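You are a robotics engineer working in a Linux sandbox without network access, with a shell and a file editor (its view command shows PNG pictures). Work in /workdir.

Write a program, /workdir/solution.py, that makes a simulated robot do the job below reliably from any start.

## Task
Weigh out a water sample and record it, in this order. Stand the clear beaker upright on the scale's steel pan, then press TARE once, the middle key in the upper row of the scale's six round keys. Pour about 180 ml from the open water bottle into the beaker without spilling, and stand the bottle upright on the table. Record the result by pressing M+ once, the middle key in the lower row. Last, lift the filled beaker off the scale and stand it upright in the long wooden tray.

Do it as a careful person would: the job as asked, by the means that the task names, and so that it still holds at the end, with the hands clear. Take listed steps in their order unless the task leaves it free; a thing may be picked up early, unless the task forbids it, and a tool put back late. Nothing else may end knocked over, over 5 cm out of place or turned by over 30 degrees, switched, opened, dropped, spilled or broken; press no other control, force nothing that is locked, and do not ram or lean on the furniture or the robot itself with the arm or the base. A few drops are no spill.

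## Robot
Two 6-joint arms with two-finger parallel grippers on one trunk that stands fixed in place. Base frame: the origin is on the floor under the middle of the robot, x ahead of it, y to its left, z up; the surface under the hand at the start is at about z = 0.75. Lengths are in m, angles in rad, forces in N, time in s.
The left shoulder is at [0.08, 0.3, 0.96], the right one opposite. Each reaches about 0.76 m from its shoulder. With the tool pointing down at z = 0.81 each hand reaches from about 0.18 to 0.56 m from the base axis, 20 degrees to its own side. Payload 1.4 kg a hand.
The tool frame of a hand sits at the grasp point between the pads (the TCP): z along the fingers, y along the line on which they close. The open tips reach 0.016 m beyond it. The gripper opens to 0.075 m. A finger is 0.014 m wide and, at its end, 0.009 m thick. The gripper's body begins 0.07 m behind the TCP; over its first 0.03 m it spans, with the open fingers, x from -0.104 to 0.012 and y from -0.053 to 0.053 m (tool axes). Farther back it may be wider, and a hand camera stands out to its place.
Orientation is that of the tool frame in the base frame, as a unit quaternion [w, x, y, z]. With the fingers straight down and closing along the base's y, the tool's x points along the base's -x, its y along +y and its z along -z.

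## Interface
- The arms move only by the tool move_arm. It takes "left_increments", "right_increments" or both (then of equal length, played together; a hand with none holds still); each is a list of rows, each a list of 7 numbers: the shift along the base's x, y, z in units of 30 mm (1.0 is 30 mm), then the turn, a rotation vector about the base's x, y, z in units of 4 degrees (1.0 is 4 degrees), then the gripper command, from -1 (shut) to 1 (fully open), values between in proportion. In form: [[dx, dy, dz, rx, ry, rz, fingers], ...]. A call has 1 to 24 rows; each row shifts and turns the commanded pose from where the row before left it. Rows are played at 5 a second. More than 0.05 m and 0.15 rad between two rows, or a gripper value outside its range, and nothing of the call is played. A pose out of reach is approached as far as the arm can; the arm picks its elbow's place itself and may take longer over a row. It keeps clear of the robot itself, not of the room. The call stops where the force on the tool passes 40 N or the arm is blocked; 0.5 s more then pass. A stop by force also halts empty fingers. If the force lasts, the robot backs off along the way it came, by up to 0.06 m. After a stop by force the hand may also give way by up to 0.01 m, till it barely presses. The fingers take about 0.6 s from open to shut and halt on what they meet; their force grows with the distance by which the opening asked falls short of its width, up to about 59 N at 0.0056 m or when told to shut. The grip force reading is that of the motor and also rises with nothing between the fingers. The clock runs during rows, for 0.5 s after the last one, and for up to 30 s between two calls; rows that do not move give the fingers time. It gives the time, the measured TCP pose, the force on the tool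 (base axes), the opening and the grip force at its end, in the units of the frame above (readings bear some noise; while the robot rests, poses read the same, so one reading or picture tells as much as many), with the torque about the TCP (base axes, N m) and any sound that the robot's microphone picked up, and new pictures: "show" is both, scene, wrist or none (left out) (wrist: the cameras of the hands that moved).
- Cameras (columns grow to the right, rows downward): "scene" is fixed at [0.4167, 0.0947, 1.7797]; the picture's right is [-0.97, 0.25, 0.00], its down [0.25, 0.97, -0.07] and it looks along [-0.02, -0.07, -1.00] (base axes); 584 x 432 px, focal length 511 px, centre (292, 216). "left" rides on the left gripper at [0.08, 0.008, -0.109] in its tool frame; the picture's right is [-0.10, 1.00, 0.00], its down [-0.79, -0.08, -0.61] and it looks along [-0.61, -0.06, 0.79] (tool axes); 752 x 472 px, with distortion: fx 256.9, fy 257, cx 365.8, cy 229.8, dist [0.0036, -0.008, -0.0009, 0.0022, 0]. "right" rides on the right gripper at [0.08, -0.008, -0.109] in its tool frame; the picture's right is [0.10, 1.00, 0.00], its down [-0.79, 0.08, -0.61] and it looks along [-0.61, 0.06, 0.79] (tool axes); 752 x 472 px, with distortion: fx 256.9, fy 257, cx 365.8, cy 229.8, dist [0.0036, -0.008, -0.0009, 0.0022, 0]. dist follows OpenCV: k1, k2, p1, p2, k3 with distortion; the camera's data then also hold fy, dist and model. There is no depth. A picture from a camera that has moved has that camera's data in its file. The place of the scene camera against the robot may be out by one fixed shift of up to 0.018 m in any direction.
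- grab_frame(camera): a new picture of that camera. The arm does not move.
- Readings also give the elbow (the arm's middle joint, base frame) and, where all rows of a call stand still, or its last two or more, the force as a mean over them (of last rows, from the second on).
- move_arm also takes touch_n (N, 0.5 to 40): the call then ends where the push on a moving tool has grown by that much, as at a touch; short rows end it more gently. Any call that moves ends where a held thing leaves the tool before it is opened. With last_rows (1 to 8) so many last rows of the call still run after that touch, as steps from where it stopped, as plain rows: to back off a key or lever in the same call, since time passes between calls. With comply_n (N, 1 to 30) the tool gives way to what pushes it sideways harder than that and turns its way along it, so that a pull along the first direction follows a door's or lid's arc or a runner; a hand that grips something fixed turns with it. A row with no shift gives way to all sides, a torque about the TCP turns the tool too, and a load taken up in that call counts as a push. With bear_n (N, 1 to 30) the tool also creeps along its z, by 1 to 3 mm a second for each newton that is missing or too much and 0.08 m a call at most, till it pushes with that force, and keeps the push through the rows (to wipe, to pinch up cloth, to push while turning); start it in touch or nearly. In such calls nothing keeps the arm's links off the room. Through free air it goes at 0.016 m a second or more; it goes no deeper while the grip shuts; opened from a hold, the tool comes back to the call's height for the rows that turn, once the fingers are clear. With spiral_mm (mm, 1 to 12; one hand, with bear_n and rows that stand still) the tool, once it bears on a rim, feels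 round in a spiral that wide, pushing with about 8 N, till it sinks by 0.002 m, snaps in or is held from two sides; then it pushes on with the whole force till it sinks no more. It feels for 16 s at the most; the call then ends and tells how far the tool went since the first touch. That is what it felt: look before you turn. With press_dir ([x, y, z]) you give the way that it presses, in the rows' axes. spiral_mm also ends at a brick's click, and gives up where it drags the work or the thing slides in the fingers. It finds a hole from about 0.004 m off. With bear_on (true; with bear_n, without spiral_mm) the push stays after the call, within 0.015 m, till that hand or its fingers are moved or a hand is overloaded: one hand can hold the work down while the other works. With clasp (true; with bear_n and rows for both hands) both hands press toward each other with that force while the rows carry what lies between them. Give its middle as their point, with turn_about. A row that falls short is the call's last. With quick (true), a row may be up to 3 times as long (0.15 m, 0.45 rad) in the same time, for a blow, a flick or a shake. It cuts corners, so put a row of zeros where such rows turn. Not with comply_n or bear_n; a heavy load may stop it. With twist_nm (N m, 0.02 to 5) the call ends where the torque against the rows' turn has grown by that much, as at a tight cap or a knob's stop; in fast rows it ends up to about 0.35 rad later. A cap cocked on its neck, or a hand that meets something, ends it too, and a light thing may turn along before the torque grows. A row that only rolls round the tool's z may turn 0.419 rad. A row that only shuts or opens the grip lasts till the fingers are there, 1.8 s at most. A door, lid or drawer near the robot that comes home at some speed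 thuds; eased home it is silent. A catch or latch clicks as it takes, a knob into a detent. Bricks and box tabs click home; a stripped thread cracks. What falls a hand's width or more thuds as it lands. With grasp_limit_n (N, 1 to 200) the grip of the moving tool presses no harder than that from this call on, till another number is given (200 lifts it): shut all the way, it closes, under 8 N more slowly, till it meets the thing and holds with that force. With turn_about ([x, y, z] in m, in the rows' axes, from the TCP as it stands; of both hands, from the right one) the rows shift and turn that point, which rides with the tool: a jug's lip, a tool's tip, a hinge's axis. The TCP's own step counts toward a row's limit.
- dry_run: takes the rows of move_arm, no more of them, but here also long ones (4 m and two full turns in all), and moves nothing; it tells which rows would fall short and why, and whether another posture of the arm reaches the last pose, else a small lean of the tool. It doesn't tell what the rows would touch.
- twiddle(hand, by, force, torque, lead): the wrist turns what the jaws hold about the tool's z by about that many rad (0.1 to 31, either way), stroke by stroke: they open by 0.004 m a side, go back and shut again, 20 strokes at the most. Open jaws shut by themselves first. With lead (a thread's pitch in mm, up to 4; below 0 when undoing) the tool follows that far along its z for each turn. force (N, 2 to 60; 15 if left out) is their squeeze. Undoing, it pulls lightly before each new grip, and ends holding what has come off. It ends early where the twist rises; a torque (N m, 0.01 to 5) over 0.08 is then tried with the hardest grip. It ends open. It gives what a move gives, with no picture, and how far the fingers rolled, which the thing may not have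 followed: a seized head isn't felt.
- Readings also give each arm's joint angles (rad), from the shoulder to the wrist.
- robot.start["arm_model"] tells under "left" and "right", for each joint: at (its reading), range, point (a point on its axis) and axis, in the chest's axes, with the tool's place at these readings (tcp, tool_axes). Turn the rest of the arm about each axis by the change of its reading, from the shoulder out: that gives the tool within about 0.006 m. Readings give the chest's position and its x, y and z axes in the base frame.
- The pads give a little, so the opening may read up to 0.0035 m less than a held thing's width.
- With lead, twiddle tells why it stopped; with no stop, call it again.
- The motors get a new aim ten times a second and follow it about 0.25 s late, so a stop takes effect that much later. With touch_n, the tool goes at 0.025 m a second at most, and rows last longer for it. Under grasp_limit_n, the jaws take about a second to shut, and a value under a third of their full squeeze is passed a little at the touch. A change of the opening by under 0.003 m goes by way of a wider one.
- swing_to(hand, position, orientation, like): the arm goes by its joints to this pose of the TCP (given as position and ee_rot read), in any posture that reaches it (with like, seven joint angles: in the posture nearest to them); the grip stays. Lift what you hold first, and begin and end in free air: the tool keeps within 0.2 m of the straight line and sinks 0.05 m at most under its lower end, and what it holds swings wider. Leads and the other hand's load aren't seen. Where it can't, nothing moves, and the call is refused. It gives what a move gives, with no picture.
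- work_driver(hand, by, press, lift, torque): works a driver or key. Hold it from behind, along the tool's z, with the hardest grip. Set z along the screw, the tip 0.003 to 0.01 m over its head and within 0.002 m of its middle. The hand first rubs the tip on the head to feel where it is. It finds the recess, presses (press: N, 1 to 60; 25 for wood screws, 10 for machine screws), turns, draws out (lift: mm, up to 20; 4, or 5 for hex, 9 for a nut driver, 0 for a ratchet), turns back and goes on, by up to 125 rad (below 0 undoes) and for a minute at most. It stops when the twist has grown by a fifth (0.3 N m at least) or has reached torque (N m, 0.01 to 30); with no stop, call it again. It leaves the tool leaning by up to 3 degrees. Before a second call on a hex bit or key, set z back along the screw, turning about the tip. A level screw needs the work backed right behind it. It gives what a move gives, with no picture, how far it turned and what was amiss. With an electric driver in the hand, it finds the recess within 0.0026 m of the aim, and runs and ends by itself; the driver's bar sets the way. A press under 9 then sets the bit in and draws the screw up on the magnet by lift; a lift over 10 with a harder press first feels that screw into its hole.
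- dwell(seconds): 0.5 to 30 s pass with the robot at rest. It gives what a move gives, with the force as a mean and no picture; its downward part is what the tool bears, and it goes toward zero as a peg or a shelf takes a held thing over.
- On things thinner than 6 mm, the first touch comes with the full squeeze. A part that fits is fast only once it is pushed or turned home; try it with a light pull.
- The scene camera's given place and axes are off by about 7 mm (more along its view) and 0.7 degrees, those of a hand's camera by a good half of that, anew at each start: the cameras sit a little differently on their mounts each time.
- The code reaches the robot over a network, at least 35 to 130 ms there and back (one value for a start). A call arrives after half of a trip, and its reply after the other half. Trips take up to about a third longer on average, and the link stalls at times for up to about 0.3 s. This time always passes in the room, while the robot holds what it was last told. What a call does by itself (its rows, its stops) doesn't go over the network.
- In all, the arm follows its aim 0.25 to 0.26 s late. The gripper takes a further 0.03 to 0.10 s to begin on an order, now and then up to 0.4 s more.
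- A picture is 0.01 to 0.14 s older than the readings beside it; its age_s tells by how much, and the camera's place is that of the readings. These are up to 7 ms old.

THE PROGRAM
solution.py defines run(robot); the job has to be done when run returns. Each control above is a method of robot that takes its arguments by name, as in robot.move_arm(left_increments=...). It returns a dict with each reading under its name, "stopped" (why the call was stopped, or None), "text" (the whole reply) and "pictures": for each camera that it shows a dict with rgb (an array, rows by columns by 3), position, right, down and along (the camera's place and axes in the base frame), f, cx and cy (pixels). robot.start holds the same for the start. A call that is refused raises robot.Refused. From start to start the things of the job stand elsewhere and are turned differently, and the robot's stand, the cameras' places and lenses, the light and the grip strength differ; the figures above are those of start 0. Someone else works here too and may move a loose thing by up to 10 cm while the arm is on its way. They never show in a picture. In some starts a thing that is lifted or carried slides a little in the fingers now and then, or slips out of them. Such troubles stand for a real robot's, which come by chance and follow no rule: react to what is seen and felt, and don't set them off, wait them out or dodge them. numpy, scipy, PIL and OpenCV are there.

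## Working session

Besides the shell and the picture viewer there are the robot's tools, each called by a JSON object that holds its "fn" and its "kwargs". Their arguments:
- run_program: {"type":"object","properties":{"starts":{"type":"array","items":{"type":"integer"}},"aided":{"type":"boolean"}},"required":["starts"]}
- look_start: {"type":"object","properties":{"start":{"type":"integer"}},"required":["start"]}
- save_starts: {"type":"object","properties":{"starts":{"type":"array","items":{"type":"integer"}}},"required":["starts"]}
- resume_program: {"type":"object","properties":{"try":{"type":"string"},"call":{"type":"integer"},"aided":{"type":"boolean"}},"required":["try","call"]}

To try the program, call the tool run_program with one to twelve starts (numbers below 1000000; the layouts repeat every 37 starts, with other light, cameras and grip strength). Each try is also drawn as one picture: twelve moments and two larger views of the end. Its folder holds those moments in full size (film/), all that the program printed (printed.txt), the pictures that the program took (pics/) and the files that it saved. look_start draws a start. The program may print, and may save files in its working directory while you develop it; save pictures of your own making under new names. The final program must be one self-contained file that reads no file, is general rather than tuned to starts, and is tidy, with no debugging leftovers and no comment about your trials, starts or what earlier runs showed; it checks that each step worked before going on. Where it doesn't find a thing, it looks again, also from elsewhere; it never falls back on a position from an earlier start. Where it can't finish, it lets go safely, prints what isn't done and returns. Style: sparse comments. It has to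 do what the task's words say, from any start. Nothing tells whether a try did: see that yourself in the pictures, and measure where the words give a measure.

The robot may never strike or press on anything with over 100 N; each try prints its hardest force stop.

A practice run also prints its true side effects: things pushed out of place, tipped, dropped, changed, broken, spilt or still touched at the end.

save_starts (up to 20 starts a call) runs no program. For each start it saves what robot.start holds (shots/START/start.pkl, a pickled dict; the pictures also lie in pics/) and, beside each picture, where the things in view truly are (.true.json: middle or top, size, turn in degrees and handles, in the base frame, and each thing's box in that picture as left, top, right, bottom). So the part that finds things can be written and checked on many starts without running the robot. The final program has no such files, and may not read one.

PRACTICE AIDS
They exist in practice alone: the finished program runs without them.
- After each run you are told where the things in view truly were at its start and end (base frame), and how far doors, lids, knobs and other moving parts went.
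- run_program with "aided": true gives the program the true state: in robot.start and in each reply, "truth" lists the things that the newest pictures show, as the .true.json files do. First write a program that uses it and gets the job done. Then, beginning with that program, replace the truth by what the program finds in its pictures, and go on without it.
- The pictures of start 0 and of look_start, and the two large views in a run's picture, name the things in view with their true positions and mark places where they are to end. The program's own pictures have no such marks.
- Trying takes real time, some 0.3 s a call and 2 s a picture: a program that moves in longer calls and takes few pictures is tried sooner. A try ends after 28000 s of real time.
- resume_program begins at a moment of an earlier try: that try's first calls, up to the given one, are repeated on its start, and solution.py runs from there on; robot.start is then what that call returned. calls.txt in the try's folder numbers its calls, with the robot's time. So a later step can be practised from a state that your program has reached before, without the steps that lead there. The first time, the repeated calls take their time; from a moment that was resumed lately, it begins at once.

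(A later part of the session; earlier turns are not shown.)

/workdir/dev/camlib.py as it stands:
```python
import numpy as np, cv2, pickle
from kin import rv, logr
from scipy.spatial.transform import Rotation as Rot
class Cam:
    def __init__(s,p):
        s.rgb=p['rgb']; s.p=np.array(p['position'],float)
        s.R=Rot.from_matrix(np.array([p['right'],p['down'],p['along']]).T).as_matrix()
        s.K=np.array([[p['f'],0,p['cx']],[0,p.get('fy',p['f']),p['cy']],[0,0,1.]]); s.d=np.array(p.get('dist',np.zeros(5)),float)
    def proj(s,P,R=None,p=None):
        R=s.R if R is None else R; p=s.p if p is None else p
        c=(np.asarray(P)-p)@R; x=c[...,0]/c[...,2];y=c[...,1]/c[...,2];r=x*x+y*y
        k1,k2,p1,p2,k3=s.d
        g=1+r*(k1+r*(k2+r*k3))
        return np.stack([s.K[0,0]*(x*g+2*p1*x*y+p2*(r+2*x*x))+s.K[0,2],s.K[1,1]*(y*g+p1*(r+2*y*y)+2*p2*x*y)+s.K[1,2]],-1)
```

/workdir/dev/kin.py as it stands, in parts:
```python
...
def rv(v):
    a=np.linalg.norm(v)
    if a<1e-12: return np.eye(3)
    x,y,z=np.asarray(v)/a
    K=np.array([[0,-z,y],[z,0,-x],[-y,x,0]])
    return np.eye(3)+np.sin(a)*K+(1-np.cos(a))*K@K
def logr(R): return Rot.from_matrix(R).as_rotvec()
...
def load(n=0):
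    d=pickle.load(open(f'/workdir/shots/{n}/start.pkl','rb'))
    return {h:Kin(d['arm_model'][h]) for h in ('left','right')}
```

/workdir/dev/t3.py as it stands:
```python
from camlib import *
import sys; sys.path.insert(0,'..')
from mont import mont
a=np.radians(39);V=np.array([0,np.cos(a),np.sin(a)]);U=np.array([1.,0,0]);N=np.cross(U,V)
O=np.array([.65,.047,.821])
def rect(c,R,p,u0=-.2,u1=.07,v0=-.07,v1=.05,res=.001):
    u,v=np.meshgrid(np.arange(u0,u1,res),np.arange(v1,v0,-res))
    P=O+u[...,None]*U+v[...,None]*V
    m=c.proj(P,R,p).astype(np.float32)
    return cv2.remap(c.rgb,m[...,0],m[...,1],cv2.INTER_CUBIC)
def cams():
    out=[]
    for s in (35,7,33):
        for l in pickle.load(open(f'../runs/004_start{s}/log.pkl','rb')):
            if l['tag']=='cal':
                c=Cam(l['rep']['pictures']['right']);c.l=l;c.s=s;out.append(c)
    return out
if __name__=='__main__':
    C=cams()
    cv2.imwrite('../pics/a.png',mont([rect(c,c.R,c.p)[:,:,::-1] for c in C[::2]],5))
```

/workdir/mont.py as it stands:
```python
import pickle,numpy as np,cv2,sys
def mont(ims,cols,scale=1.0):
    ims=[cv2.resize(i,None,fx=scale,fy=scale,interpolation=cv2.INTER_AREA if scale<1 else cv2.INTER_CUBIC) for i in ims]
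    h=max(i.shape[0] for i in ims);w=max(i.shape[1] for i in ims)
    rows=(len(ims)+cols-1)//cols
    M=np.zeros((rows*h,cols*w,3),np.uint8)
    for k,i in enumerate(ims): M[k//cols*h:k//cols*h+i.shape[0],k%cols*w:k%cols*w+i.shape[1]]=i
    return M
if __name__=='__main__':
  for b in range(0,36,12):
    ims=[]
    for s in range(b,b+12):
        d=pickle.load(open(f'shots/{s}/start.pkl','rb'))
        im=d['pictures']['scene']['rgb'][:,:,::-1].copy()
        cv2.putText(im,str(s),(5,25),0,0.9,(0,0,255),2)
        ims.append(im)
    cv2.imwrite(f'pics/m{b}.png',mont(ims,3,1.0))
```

View /workdir/pics/a.png

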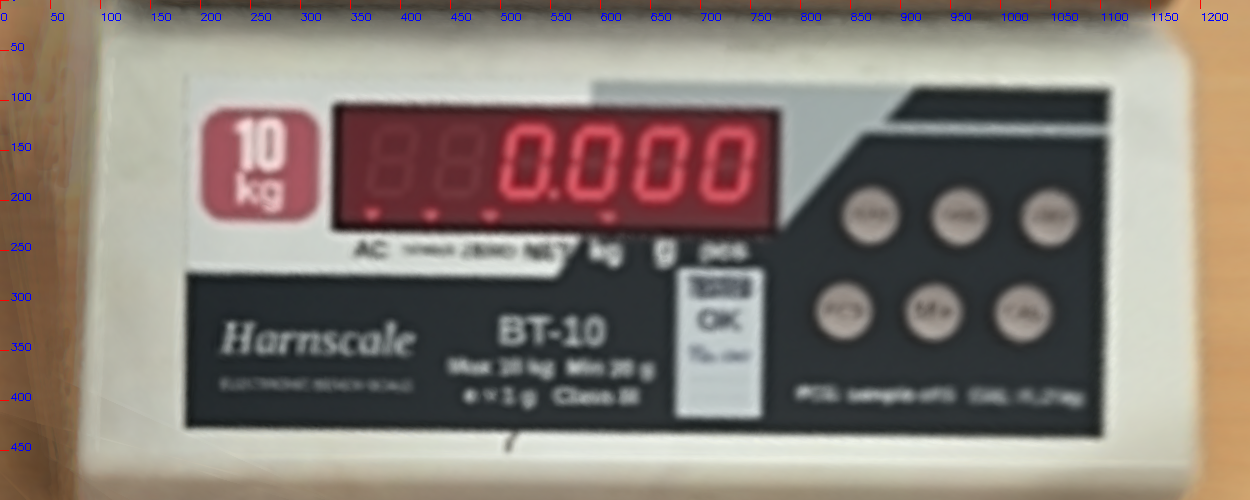

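```bash
cd /workdir/dev; cat > t5.py <<'E'
import cv2,numpy as np
M=cv2.imread('../pics/panel.png')
g=M[:,:,2].astype(float)
def cen(x,y):
    s=g[y-40:y+41,x-40:x+41];m=(s>95).astype(np.uint8);n,l,st,c=cv2.connectedComponentsWithStats(m);k=l[40,60]
    mm=(l==k).astype(np.uint8);cs,_=cv2.findContours(mm,0,1);mo=cv2.moments(cs[0]);return np.array([x-40+mo['m10']/mo['m00'],y-40+mo['m01']/mo['m00'],np.sqrt(mo['m00']/np.pi)])
K=np.array([cen(*p) for p in [(870,215),(960,216),(1050,217),(844,311),(933,312),(1023,313)]])
def edge(x,y0,y1):
    s=g[y0:y1,x-8:x+8].mean(1);d=np.abs(np.gradient(s));k=d.argmax();w=d[k-5:k+6];return y0+(w*np.arange(k-5,k+6)).sum()/w.sum()
a=np.arctan2(edge(1060,420,455)-edge(220,410,445),840);print(np.degrees(a),K)
R=np.array([[np.cos(a),-np.sin(a)],[np.sin(a),np.cos(a)]])
u,v=np.meshgrid(np.arange(-180,55,1/6),np.arange(35,-55,-1/6))
q=np.stack([u,-v],-1)*5@R.T+K[1,:2]
W=cv2.remap(M,q[...,0].astype(np.float32),q[...,1].astype(np.float32),cv2.INTER_CUBIC)
cv2.imwrite('../pics/panel6.png',W)
print((K[:,:2]-K[1,:2])@R/5)
def ev(u,v0,v1,ch=1,w=2):
    s=W[int((35-v1)*6):int((35-v0)*6),int((u+180-w)*6):int((u+180+w)*6),ch].astype(float).mean(1);d=np.abs(np.gradient(s));k=d.argmax();ww=d[max(k-6,0):k+7];return round(v1-(ww*np.arange(max(k-6,0),max(k-6,0)+len(ww))).sum()/ww.sum()/6,1)
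def eu(v,u0,u1,ch=1,w=1):
    s=W[int((35-v-w)*6):int((35-v+w)*6),int((u0+180)*6):int((u1+180)*6),ch].astype(float).mean(0);d=np.abs(np.gradient(s));k=d.argmax();ww=d[max(k-6,0):k+7];return round(u0+(ww*np.arange(max(k-6,0),max(k-6,0)+len(ww))).sum()/ww.sum()/6,1)
print('bottom',ev(-140,-47,-40),ev(20,-47,-41),'left',eu(-20,-158,-150),eu(-40,-158,-150),'right',eu(-28,25,33),eu(10,25,33),'top',ev(10,23,29),ev(-50,23,29),'darktop',ev(-140,-17,-10))
print('disp',eu(10,-127.5,-122),eu(12,-40,-33),ev(-110,17,25),ev(-50,18,24),ev(-130+8,-7,-1,w=1))
print('pink',eu(8,-155,-149),eu(8,-131,-126.5),ev(-146,17,24),ev(-134,-6,0,w=1))
print('sticker',eu(-34,-60,-53),eu(-34,-43,-36),ev(-48,-43,-37),ev(-55,-12,-9,w=.5))
print('stripe',ev(10,17.5,21),ev(10,14,17.5),'diag',eu(23,-18,-8),eu(12,-30,-19),eu(2,-35,-28),eu(-10,-84,-76),'grey',eu(24,-78,-70))
for k in range(-170,55,10): cv2.line(W,((k+180)*6,0),((k+180)*6,8),(0,0,255));cv2.putText(W,str(k),((k+180)*6-12,20),0,.4,(255,0,0))
D=W[int(10*6):int(42*6),int(50*6):int(150*6)]
D=cv2.resize(D,None,fx=2.5,fy=2.5,interpolation=cv2.INTER_CUBIC)
for k in range(-130,-30,5): cv2.line(D,((k+130)*15,0),((k+130)*15,480),(0,255,0) if k%10==0 else (0,120,0),1);cv2.putText(D,str(k),((k+130)*15,20),0,.5,(255,0,0))
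for k in range(-5,25,5): cv2.line(D,(0,(25-k)*15),(1500,(25-k)*15),(0,255,0),1);cv2.putText(D,str(k),(0,(25-k)*15),0,.5,(255,0,0))
cv2.imwrite('../pics/a.png',D)
E
python3 t5.py
```

```text
0.6165277428720183 [[ 870.39822944  215.63015803   26.92786513]
 [ 959.76381579  216.73830409   26.93968338]
 [1049.49046781  217.90299164   26.89829681]
 [ 843.88514737  311.08313419   27.06640359]
 [ 933.48840263  312.15776805   26.96920633]
 [1022.81258599  313.20218698   27.06640359]]
[[-17.87446732  -0.0292975 ]
 [  0.           0.        ]
 [ 17.94679796   0.03982812]
 [-22.97135753  19.1172499 ]
 [ -5.0494313   19.13933387]
 [ 12.81661877  19.15597579]]
bottom -43.8 -43.8 left -154.7 -154.6 right 29.3 29.1 top 26.1 26.4 darktop -12.8
disp -125.7 -36.1 21.5 21.4 -4.2
pink -151.8 -128.2 20.3 -2.2
sticker -56.6 -39.4 -40.7 -10.8
stripe 18.7 16.4 diag -11.5 -23.1 -31.7 -79.2 grey -74.2
```

View /workdir/pics/a.png

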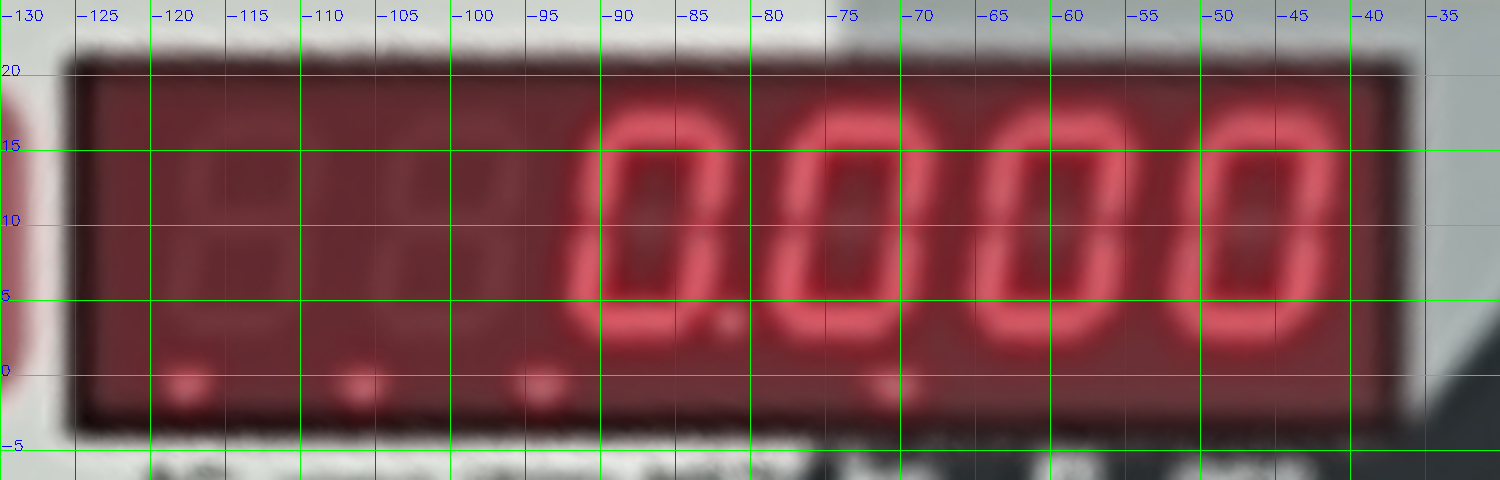

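```bash
cd /workdir/dev; cat > panel.py <<'E'
import numpy as np, cv2
from kin import rv, logr
SLOPE=np.radians(39)
PANEL_AXES=np.array([[1,0,0],[0,np.cos(SLOPE),np.sin(SLOPE)],[0,-np.sin(SLOPE),np.cos(SLOPE)]]).T
MM=0.001005
BOUNDS=(-162,36,-50,30)
KEYS=[(-17.9,0),(0,0),(17.9,0),(-22.95,-19.1),(-5.05,-19.1),(12.85,-19.1)]
def draw_panel():
    k=4;u0,u1,v0,v1=BOUNDS
    im=np.full(((v1-v0)*k,(u1-u0)*k,3),(200,204,192),np.uint8)
    def px(q): return np.round(((np.array(q,float)-[u0,v1])*[k,-k]-.5)*16).astype(np.int32)
    def poly(q,c): cv2.fillPoly(im,[px(q)],c,cv2.LINE_8,4)
    def box(a,b,c,d,col): poly([(a,c),(b,c),(b,d),(a,d)],col)
    dark=(42,47,50);grey=(160,172,170)
    box(-74.2,29.2,-12.8,26.2,grey)
    poly([(-154.6,-43.8),(29.2,-43.8),(29.2,16.4),(-19.4,16.4),(-36.5,-3.5),(-74.8,-3.5),(-81.2,-12.8),(-154.6,-12.8)],dark)
    poly([(-15.2,18.7),(29.2,18.7),(29.2,26.2),(-8.8,26.2)],dark)
    box(-125.7,-36.1,-4.2,21.4,(40,22,26));box(-124,-37.8,-2.5,19.7,(102,44,50))
    poly([(-151.8,1),(-148.6,-2.2),(-131.4,-2.2),(-128.2,1),(-128.2,17.1),(-131.4,20.3),(-148.6,20.3),(-151.8,17.1)],(165,85,95))
    box(-145,-135,1,18.5,(195,160,165))
    box(-56.6,-39.4,-40.7,-10.8,(192,203,207));box(-54.5,-41.5,-16.5,-12.5,(105,115,122))
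    for a,b,c,d in [(-147,-109,-28.5,-23.5),(-92,-70,-26.5,-21),(-102,-61,-33,-29.5),(-98,-64,-38.5,-35),(-32,25,-37.3,-34.3),(-74,-42,-9.5,-5.5)]: box(a,b,c,d,(95,101,101))
    box(-121,-79,-9.5,-6,(150,154,150))
    box(-91,-42,3,17,(160,62,72))
    for q in KEYS: cv2.circle(im,tuple(px(q).tolist()),int(5.4*k*16),(150,136,133),-1,cv2.LINE_8,4)
    return cv2.resize(im,None,fx=1/k,fy=1/k,interpolation=cv2.INTER_AREA).astype(np.float32)
PANEL=draw_panel()
def plane_grid(bounds,step):
    u0,u1,v0,v1=bounds
    u,v=np.meshgrid(np.arange(u0+step/2,u1,step),np.arange(v1-step/2,v0,-step))
    return np.stack([u,v,0*u],-1)*MM
def sample(img,uv,interp=cv2.INTER_LINEAR):
    uv=uv.astype(np.float32)
    return cv2.remap(img,uv[...,0],uv[...,1],interp,borderMode=cv2.BORDER_REPLICATE)
def blur(a,s): return cv2.GaussianBlur(a,(0,0),s,borderType=cv2.BORDER_REPLICATE)
def feat(a): return np.dstack([a[...,1],a[...,0]-a[...,1]])
def inside(cam,uv):
    h,w=cam.rgb.shape[:2]
    return (uv[...,0]>1)&(uv[...,0]<w-2)&(uv[...,1]>1)&(uv[...,1]<h-2)
def search_panel(cam,R,t,margin=(70,50),turns=(-6,0,6)):
    """R,t: panel frame guess in the camera's read world"""
    img=cam.rgb.astype(np.float32);step=2
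    T=feat(cv2.resize(PANEL,None,fx=.5,fy=.5,interpolation=cv2.INTER_AREA));T=blur(T,1)-blur(T,8)
    mid=np.array([-63,-10,0])*MM;best=(-1,R,t)
    for a in turns:
        Ra=rv(R[:,2]*np.radians(a))@R;ta=t+R@mid-Ra@mid
        G=plane_grid((BOUNDS[0]-margin[0],BOUNDS[1]+margin[0],BOUNDS[2]-margin[1],BOUNDS[3]+margin[1]),step)
        I=feat(sample(img,cam.proj(G@Ra.T+ta)));I=blur(I,1)-blur(I,8)
        _,m,_,(x,y)=cv2.minMaxLoc(cv2.matchTemplate(I,T,cv2.TM_CCOEFF_NORMED))
        if m>best[0]: best=(m,Ra,ta+Ra@np.array([x*step-margin[0],margin[1]-y*step,0])*MM)
    return best
def align_panel(cam,R,t,sig=(4,2,1,1),prior=(0.08,0.03)):
    img=cam.rgb.astype(np.float32);G=plane_grid(BOUNDS,1);R0,t0=R,t
    mid=np.array([-63,-10,0])*MM
    valid=np.ones(G.shape[:2],np.float32)
    for s in sig:
        T=PANEL[...,1];Tb=blur(T,s)
        wt=np.ones_like(valid)
        for it in range(8):
            P=G@R.T+t;uv=cam.proj(P);ok=inside(cam,uv).astype(np.float32)
            I=blur(sample(img[...,1],uv),s)
            w=ok*wt+1e-4;W=blur(w,14);mi=blur(w*I,14)/W;mt=blur(w*Tb,14)/W
            gain=np.sqrt((blur(w*(Tb-mt)**2,14)/W+50)/(blur(w*(I-mi)**2,14)/W+50))
            In=(I-mi)*gain+mt;r=In-Tb
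            gy,gx=np.gradient(Tb)
            wt=1/(1+blur(r*r,2)/20**2)**2
            c=R@mid+t
            ray=(P-cam.p)@R;k=-(ray[...,:2]/ray[...,2:])
            g3=np.dstack([gx,-gy,gx*k[...,0]-gy*k[...,1]])/MM
            J=np.dstack([np.cross(G-mid,g3),g3]).reshape(-1,6)
            ww=(ok*wt).ravel()/(20**2*40*s)
            Pm=np.diag([prior[0]**-2]*3+[prior[1]**-2]*3)
            x0=np.r_[logr(R0.T@R),R.T@(c-R0@mid-t0)]
            H=(J.T*ww)@J+Pm
            d=np.linalg.solve(H,-(J.T*ww)@r.ravel()-Pm@x0)
            Rn=R@rv(d[:3]);t=c+R@d[3:]-Rn@mid;R=Rn
            if np.abs(d*[.1,.1,.1,1,1,1]).max()<3e-5*s: break
    e=gx*gx+gy*gy
    return R,t,float((ok*wt*e).sum()/e.sum()),H
E
cat > t6.py <<'E'
from t3 import *
from panel import *
import time
np.set_printoptions(precision=1,suppress=True,linewidth=200)
C=cams();out=[]
for c in C:
    t0=time.time()
    m,R,t=search_panel(c,PANEL_AXES,O)
    R,t,q,H=align_panel(c,R,t)
    # true cam = M*read cam ; M maps fitted panel to true panel
    M=PANEL_AXES@R.T
    rep=c.l['rep'];p=np.array(rep['right_position']);qq=rep['right_ee_rot'];Rt=Rot.from_quat(qq[1:]+qq[:1]).as_matrix()
    pt=M@(p-t)+O
    e=np.degrees(logr(M))
    out.append((c.s,m,q,M,pt,rep,c.p,M@(c.p-t)+O))
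    if len(out)%2: print(c.s,'%.2f %.2f'%(m,q),'rot w',e,'tool',Rt.T@e,'dp',(pt-p)*1000,'dptool',Rt.T@(pt-p)*1000,'sd',np.degrees(np.sqrt(np.diag(np.linalg.inv(H)))[:3]),'%.2f'%(time.time()-t0))
pickle.dump(out,open('cal.pkl','wb'))
E
python3 t6.py
```

```text
35 0.91 0.53 rot w [ 2.5 -0.   0.7] tool [-0.5 -2.6 -0.1] dp [ 1.9 -9.5 -3.6] dptool [ 9.6 -2.8 -2.3] sd [0.5 0.5 0.2] 0.49
35 0.92 0.60 rot w [ 2.9 -0.2  0.7] tool [-0.4 -2.9 -0.2] dp [ 1.3 -8.6 -6.3] dptool [10.4 -1.6 -2.2] sd [0.5 0.5 0.2] 0.27
35 0.92 0.62 rot w [ 2.  -0.1  0.8] tool [-0.7 -2.1 -0.2] dp [-1.1 -4.3 -2. ] dptool [ 4.4  0.3 -2.1] sd [0.4 0.4 0.2] 0.27
35 0.88 0.61 rot w [ 1.8 -0.1  0.9] tool [-1.9 -0.6  0.3] dp [-1.1 -8.8  0.6] dptool [ 1.7 -7.7 -4.1] sd [0.5 0.3 0.1] 0.27
35 0.91 0.55 rot w [ 2.5 -0.2  1. ] tool [-1.9 -1.9  0.2] dp [ 0.6 -7.9 -4.3] dptool [ 6.6 -6.1 -1.1] sd [0.5 0.4 0.2] 0.23
35 0.93 0.62 rot w [ 2.3 -0.   1. ] tool [-1.5 -2.  -0.1] dp [-0.7 -5.8 -2.8] dptool [ 5.7 -2.3 -2.2] sd [0.5 0.4 0.2] 0.24
35 0.90 0.66 rot w [2.6 0.2 0.8] tool [-1.8 -2.   0.7] dp [ 0.7 -8.3 -1. ] dptool [ 5.3 -5.6 -3.3] sd [0.6 0.4 0.1] 0.30
35 0.89 0.58 rot w [2.1 0.2 1. ] tool [-1.9 -1.2  0.4] dp [  1.6 -12.6   1.5] dptool [  4.  -10.6  -6.1] sd [0.7 0.4 0.1] 0.20
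35 0.91 0.56 rot w [ 2.6 -0.1  0.5] tool [-0.9 -2.5  0. ] dp [ 1.6 -8.6 -4.8] dptool [ 8.7 -4.5 -1.8] sd [0.5 0.5 0.2] 0.22
35 0.92 0.49 rot w [ 2.8 -0.1  0.5] tool [-0.7 -2.7 -0. ] dp [  2.1 -10.7  -5.9] dptool [11.4 -4.6 -1.3] sd [0.6 0.6 0.2] 0.21
35 0.92 0.53 rot w [ 2.2 -0.3  0.6] tool [ 0.2 -2.3 -0.5] dp [ 0.1 -4.5 -5. ] dptool [6.6 1.1 0.3] sd [0.4 0.5 0.2] 0.28
7 0.82 0.64 rot w [ 1.5 -0.8  0.3] tool [ 0.4 -1.6 -0.4] dp [  1.7 -12.7  -1.1] dptool [10.7 -3.3 -6.3] sd [0.5 0.5 0.2] 0.26
7 0.90 0.75 rot w [ 2.  -0.7  0.4] tool [ 0.1 -2.1 -0.5] dp [  2.7 -12.7  -6.1] dptool [13.  -3.4 -5.2] sd [0.5 0.5 0.2] 0.28
7 0.88 0.70 rot w [ 1.1 -0.9  0.3] tool [ 0.3 -1.3 -0.6] dp [-1.  -9.  -1.7] dptool [ 7.2 -0.8 -5.8] sd [0.4 0.4 0.2] 0.19
7 0.60 0.31 rot w [ 0.3 -0.8  0.1] tool [-0.2 -0.8 -0.1] dp [-8.  -9.3  3.1] dptool [  5.3  -5.4 -10.2] sd [0.6 0.5 0.3] 0.36
7 0.76 0.52 rot w [ 0.8 -0.6  0.4] tool [-0.4 -1.  -0.3] dp [ -3.1 -10.9  -0.9] dptool [ 7.9 -5.  -6.6] sd [0.6 0.4 0.2] 0.27
7 0.81 0.62 rot w [ 0.9 -0.7  0.4] tool [-0.2 -1.1 -0.5] dp [-2.7 -9.7 -1. ] dptool [ 7.5 -2.1 -6.5] sd [0.5 0.4 0.2] 0.32
7 0.64 0.42 rot w [ 0.7 -0.8  0.3] tool [-0.  -1.1 -0. ] dp [-7.8 -8.6  1.2] dptool [ 6.1 -2.  -9.8] sd [0.5 0.4 0.2] 0.40
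7 0.57 0.39 rot w [ 0.6 -1.   0. ] tool [ 0.1 -1.1 -0.3] dp [-7.1 -9.1  0.8] dptool [ 6.9 -1.6 -9.2] sd [0.5 0.4 0.2] 0.30
7 0.92 0.70 rot w [ 2.1 -0.6  0.4] tool [ 0.  -2.2 -0.1] dp [  1.4 -11.9  -6.4] dptool [13.  -3.1 -2.6] sd [0.5 0.5 0.2] 0.25
7 0.82 0.62 rot w [ 1.3 -0.3  0.5] tool [-0.9 -1.   0.1] dp [ -0.2 -13.9  -0.3] dptool [ 7.1 -9.8 -6.9] sd [0.7 0.5 0.1] 0.29
7 0.80 0.62 rot w [ 1.1 -0.6  0.3] tool [-0.5 -1.2 -0.1] dp [ -1.5 -12.3  -0.7] dptool [ 7.7 -7.8 -5.8] sd [0.6 0.5 0.2] 0.33
33 0.83 0.78 rot w [3.5 5.9 0. ] tool [-3.8  0.9  5.6] dp [ -0.   -9.7 -13.9] dptool [15.8 -6.1  1.5] sd [0.5 0.4 0.2] 0.26
33 0.82 0.74 rot w [ 2.8  5.6 -0.8] tool [-3.6  3.2  4.1] dp [  0.6 -13.3 -11.8] dptool [ 12.5 -11.8   4.7] sd [0.6 0.4 0.1] 0.28
33 0.83 0.77 rot w [ 2.7  6.1 -0.5] tool [-4.3  1.4  4.9] dp [ -0.9 -11.2 -11.4] dptool [14.6 -6.3  1.4] sd [0.5 0.4 0.1] 0.30
33 0.76 0.79 rot w [ 3.3  8.4 -0.6] tool [-5.2 -0.   7.4] dp [ -5.9 -12.2 -29.9] dptool [31.8  1.8  8. ] sd [0.5 0.5 0.2] 0.33
33 0.83 0.71 rot w [ 2.8  6.  -0.7] tool [-3.4 -0.2  5.8] dp [ -1.1 -11.3 -13.6] dptool [17.6 -1.8 -0.3] sd [0.3 0.3 0.2] 0.29
33 0.85 0.71 rot w [ 1.5  6.3 -1.1] tool [-4.5  0.2  4.8] dp [ -1.4 -13.4  -9.6] dptool [16.4 -1.9 -0.5] sd [0.7 0.4 0.1] 0.23
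33 0.83 0.71 rot w [ 2.9  5.7 -0.5] tool [-4.1  0.3  4.9] dp [ -2.   -8.9 -16.3] dptool [18.   0.2  5.2] sd [0.3 0.3 0.2] 0.23
33 0.90 0.71 rot w [ 2.5  5.9 -2. ] tool [-4. -2.  5.] dp [ -0.9 -15.2  -9.7] dptool [18.1 -0.6 -0.2] sd [0.5 0.4 0.2] 0.26
33 0.77 0.79 rot w [2.9 5.8 0.1] tool [-3.8  2.1  4.8] dp [ -0.6 -10.3 -14.3] dptool [16.3 -6.2  2.6] sd [0.5 0.3 0.1] 0.29
33 0.77 0.78 rot w [ 2.7  5.3 -0.1] tool [-2.9  2.9  4.3] dp [ -1.4  -8.9 -17.1] dptool [17.4 -6.9  4.9] sd [0.4 0.3 0.1] 0.25
33 0.72 0.80 rot w [ 2.5  8.9 -1.1] tool [-4.5 -0.7  8.1] dp [ -8.8 -14.7 -21.6] dptool [27.4  2.4 -0.2] sd [0.4 0.4 0.2] 0.28
```

```bash
cd /workdir/dev; cat > t7.py <<'E'
from t3 import *
C=cams();out=pickle.load(open('cal.pkl','rb'))
def rectp(c,s,z,yaw=0):
    a=np.linspace(0,1,30)[:,None];k=np.array([[-1,-1],[1,-1],[1,1],[-1,1],[-1,-1]])*np.array(s[:2])/2
    q=np.concatenate([k[i]*(1-a)+k[i+1]*a for i in range(4)])@rv([0,0,np.radians(yaw)])[:2,:2].T+c[:2]
    return np.c_[q,np.full(len(q),z)]
def circ(c,r,z):
    a=np.linspace(0,6.283,40);return np.c_[c[0]+r*np.cos(a),c[1]+r*np.sin(a),a*0+z]
ims=[]
for i in (2,44+6,44+8,22+4):
    c=C[i];s,m,q,M,pt,rep,cp,cp1=out[i]
    im=cv2.resize(c.rgb[:,:,::-1],None,fx=2,fy=2,interpolation=cv2.INTER_CUBIC)
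    T={t['name']:t for t in rep['truth']}
    L=[rectp([.588,.177],[.214,.192],.857),rectp([.807,-.2],[.894,1.28],.75)]
    if 'wooden weight tray' in T: t=T['wooden weight tray'];L.append(rectp(t['centre'],t['size'],.766,t['yaw']))
    if 'lab beaker' in T: b=T['lab beaker']['centre'];L+=[circ(b,.0355,.845),circ(b,.034,.75)]
    for P in L:
        P=P[((P-cp1)@(M@c.R))[:,2]>0.5*np.linalg.norm(P-cp1,axis=1)]
        for u in c.proj(P,M@c.R,cp1): cv2.circle(im,(int(u[0]*2+1),int(u[1]*2+1)),1,(0,255,0),-1)
    ims.append(im[::-1,::-1][380:,200:1300])
cv2.imwrite('../pics/a.png',mont(ims,2,.8))
E
python3 t7.py
```

```text
(no output)
```

View /workdir/pics/a.png

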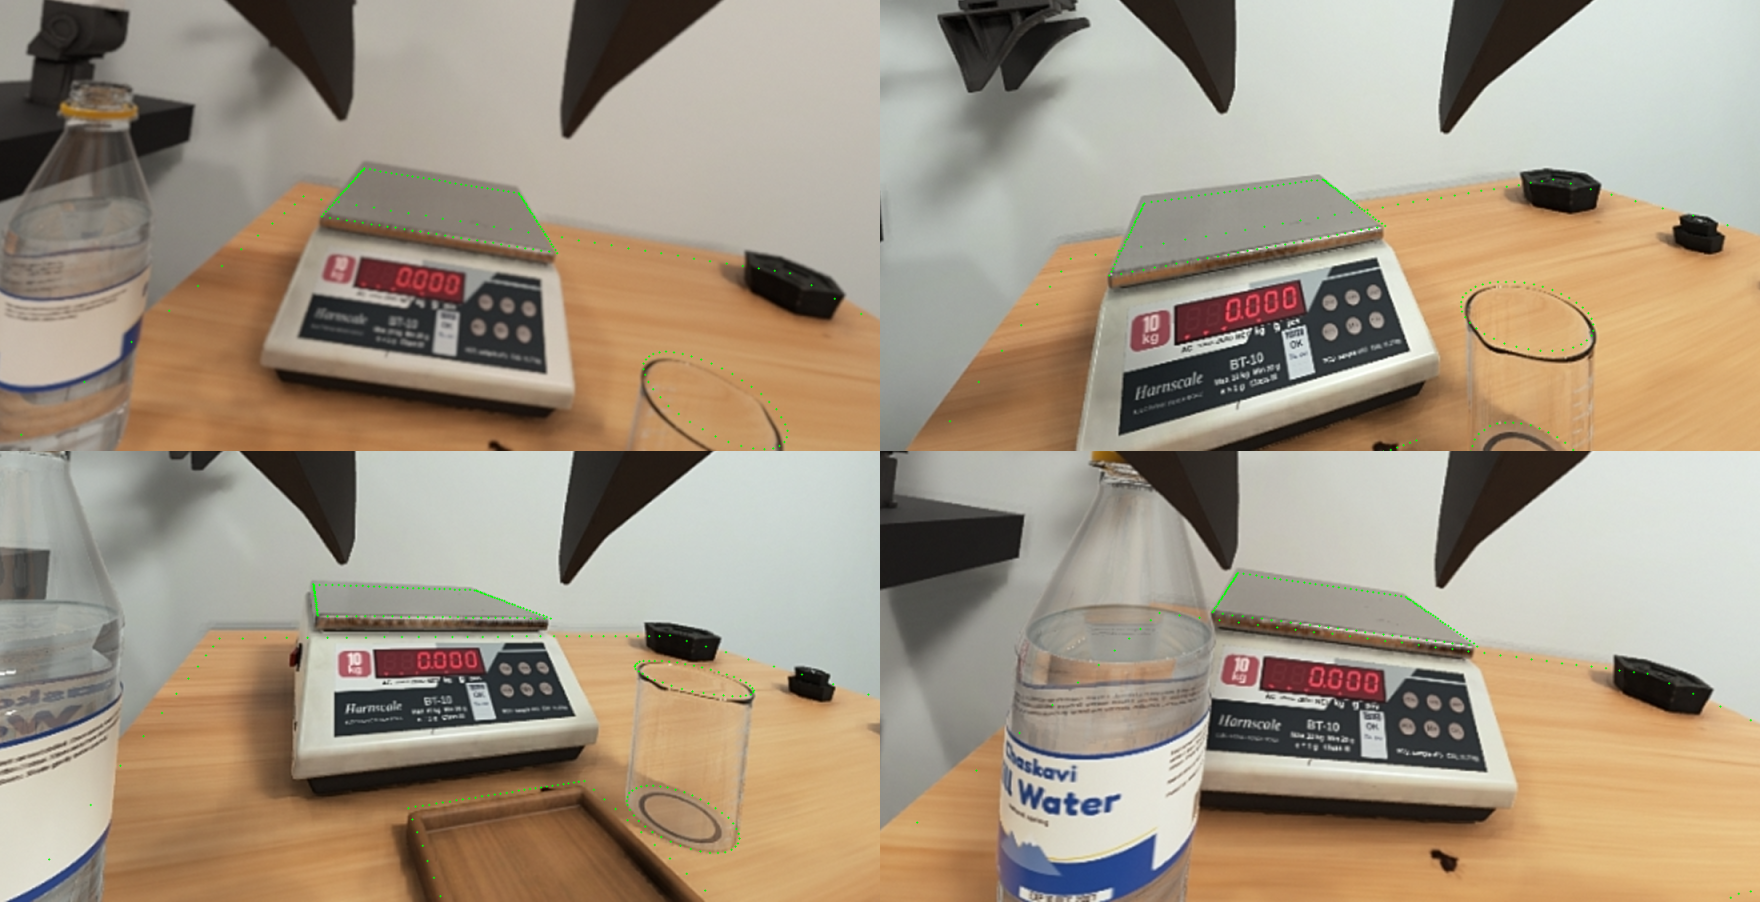

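```bash
cd /workdir/dev; cat > t8.py <<'E'
from t3 import *
import panel
from panel import *
np.set_printoptions(precision=1,suppress=True,linewidth=200)
C=[c for c in cams() if c.s!=7]
W=cv2.imread('../pics/panel6.png')[:,:,::-1]
real=cv2.resize(W[30:30+480,108:108+198*6],(198,80),interpolation=cv2.INTER_AREA).astype(np.float32)
drawn=panel.PANEL
cv2.imwrite('../pics/a.png',cv2.resize(np.vstack([real,drawn,128+(real-drawn)*2]).clip(0,255).astype(np.uint8)[:,:,::-1],None,fx=4,fy=4))
for name,T in (('drawn',drawn),('real',real)):
  panel.PANEL=T
  for prior in ((.08,.03),(1,1)):
    E=[]
    for c in C[::3]:
        m,R,t=search_panel(c,PANEL_AXES,O)
        R,t,q,H=align_panel(c,R,t,prior=prior,sig=(4,2,1,1,1))
        E.append(np.degrees(logr(PANEL_AXES@R.T)))
    print(name,prior,np.array(E)[:,0])
E
python3 t8.py
```

```text
drawn (0.08, 0.03) [2.5 2.2 1.8 2.9 2.6 1.9 2.8 2.8 2.8 3.5 2.8 2.7 2.5 2.7 2.5]
drawn (1, 1) [2.6 2.2 1.8 3.1 2.7 1.9 2.9 2.9 2.8 3.5 2.8 2.8 2.5 2.7 2.5]
real (0.08, 0.03) [2.  1.6 1.4 2.1 1.8 1.5 2.2 2.2 2.7 3.  2.5 2.6 2.  2.1 2. ]
real (1, 1) [2.  1.6 1.4 2.2 1.8 1.5 2.3 2.2 2.8 3.1 2.5 2.7 2.  2.2 2. ]
```

View /workdir/pics/a.png

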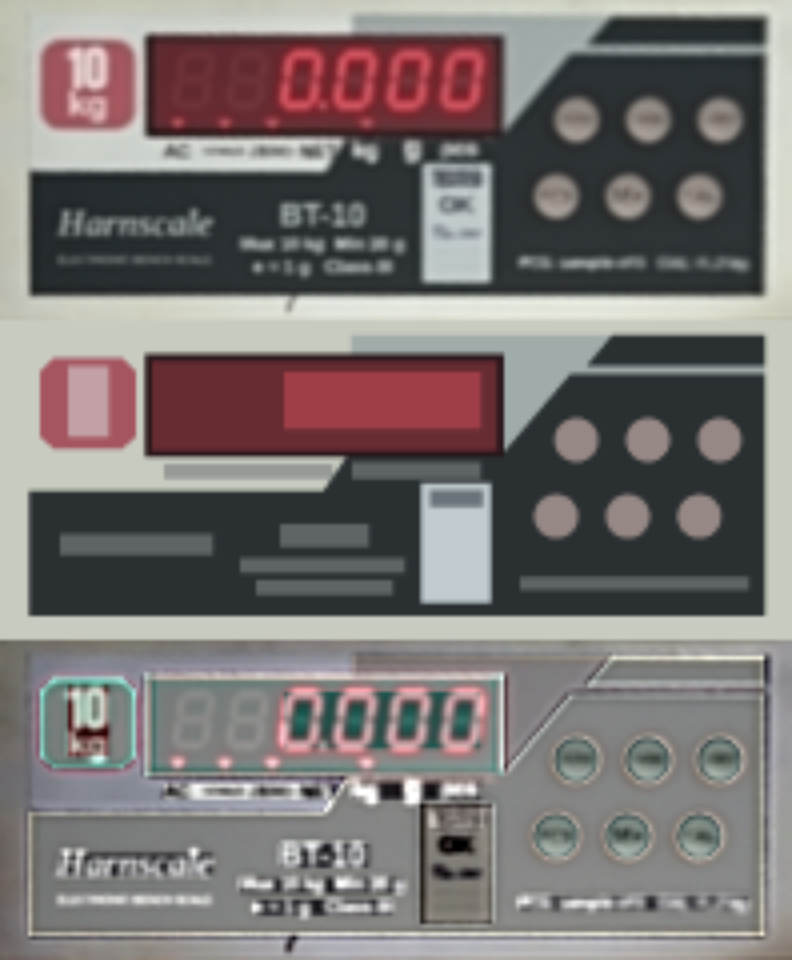

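```bash
cd /workdir/dev; cat > t9.py <<'E'
from t3 import *
import panel
from panel import *
np.set_printoptions(precision=1,suppress=True,linewidth=200)
C=cams();out=pickle.load(open('cal.pkl','rb'))
for s0 in (35,7,33):
  D=[]
  for c,(s,m,q,M,pt,rep,cp,cp1) in zip(C,out):
    if s!=s0 or q<.5: continue
    mid=O+PANEL_AXES@np.array([-63,-10,0])*MM
    xs=np.linspace(.5,.68,60);P=np.c_[xs,xs*0+.272,xs*0+.857]
    ds=np.arange(-2,4.5,.1);pr=[]
    for d in ds:
        Q=rv([np.radians(-d),0,0])
        pr.append(np.median(sample(c.rgb.astype(np.float32),c.proj(P,Q@M@c.R,Q@(cp1-mid)+mid)[None])[0],0))
    g=np.linalg.norm(np.gradient(np.array(pr),axis=0),axis=1)
    D.append((ds[g.argmax()],np.degrees(logr(M))[0]))
  print(s0,'\n',np.array(D).T)
E
python3 t9.py
cat > t10.py <<'E'
from camlib import *
import sys; sys.path.insert(0,'..')
from mont import mont
ims=[]
for s in (0,1,2,3,4,5):
    d=pickle.load(open(f'../shots/{s}/start.pkl','rb'))
    c=Cam(d['pictures']['right']);q=d['right_ee_rot'];R=Rot.from_quat(q[1:]+q[:1]).as_matrix();p=np.array(d['right_position'])
    print(s,c.K.ravel()[[0,4,2,5]],c.d,(R.T@(c.p-p)).round(4),(R.T@c.R).round(3).T.ravel())
    im=cv2.resize(c.rgb[180:260,270:470,::-1],None,fx=4,fy=4,interpolation=cv2.INTER_CUBIC)
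    for P in ([0,.0375,.016],[0,-.0375,.016],[0.007,.0375,.016],[0.007,-.0375,.016],[0,0,0]):
        u=(c.proj(p+R@np.array(P))+.5-[270,180])*4
        cv2.circle(im,(int(u[0]),int(u[1])),2,(0,255,0),-1)
    ims.append(im)
cv2.imwrite('../pics/a.png',mont(ims,2,.8))
E
python3 t10.py
```

```text
35 
 [[2.2 3.6 2.6 1.8 1.8 1.7 1.4 3.  2.  2.8 2.  2.1 2.2 1.4 2.  1.6 2.1 2.3 2.4 1.8 2.3]
 [2.5 3.6 2.9 2.2 2.  2.2 1.8 3.5 2.5 2.9 2.3 2.4 2.6 1.8 2.1 1.9 2.6 2.9 2.7 2.2 2.8]]
7 
 [[1.8 2.6 2.3 1.4 1.4 1.1 2.4 1.3 2.2 1.3 1.1 2.1 2.3 1.7 1.8 1.9 1.5 1.7]
 [1.5 2.1 2.  1.  1.1 0.8 2.  0.8 1.8 0.9 0.8 1.6 2.1 1.5 1.3 1.4 1.1 1.5]]
33 
 [[1.5 1.6 1.2 2.  1.4 2.  2.1 1.4 1.2 1.3 1.4 1.5 1.6 1.9 1.8 1.5 1.1 2.1 1.  1.1 1.7 1.6]
 [3.5 2.9 2.8 3.1 2.7 3.5 3.3 3.5 2.8 1.5 1.5 2.7 2.9 3.5 2.5 2.2 2.9 2.7 2.7 2.4 2.5 3.6]]
0 [256.9 257.  365.8 229.8] [ 0.0036 -0.008  -0.0009  0.0022  0.    ] [ 0.0797 -0.0087 -0.1095] [ 0.098  0.995  0.003 -0.787  0.079 -0.612 -0.609  0.058  0.791]
1 [256.9 257.  365.8 229.8] [ 0.0036 -0.008  -0.0009  0.0022  0.    ] [ 0.0806 -0.0068 -0.1096] [ 0.097  0.995  0.002 -0.788  0.078 -0.611 -0.608  0.058  0.792]
2 [256.9 257.  365.8 229.8] [ 0.0036 -0.008  -0.0009  0.0022  0.    ] [ 0.0795 -0.0072 -0.1094] [ 0.097  0.995 -0.    -0.785  0.076 -0.614 -0.611  0.06   0.789]
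3 [256.9 257.  365.8 229.8] [ 0.0036 -0.008  -0.0009  0.0022  0.    ] [ 0.0798 -0.0064 -0.1096] [ 0.098  0.995 -0.    -0.787  0.078 -0.612 -0.609  0.061  0.79 ]
4 [256.9 257.  365.8 229.8] [ 0.0036 -0.008  -0.0009  0.0022  0.    ] [ 0.0794 -0.0066 -0.1099] [ 0.099  0.995  0.002 -0.788  0.08  -0.611 -0.608  0.059  0.792]
5 [256.9 257.  365.8 229.8] [ 0.0036 -0.008  -0.0009  0.0022  0.    ] [ 0.0789 -0.0075 -0.1095] [ 0.097  0.995 -0.    -0.788  0.076 -0.61  -0.608  0.06   0.792]
```

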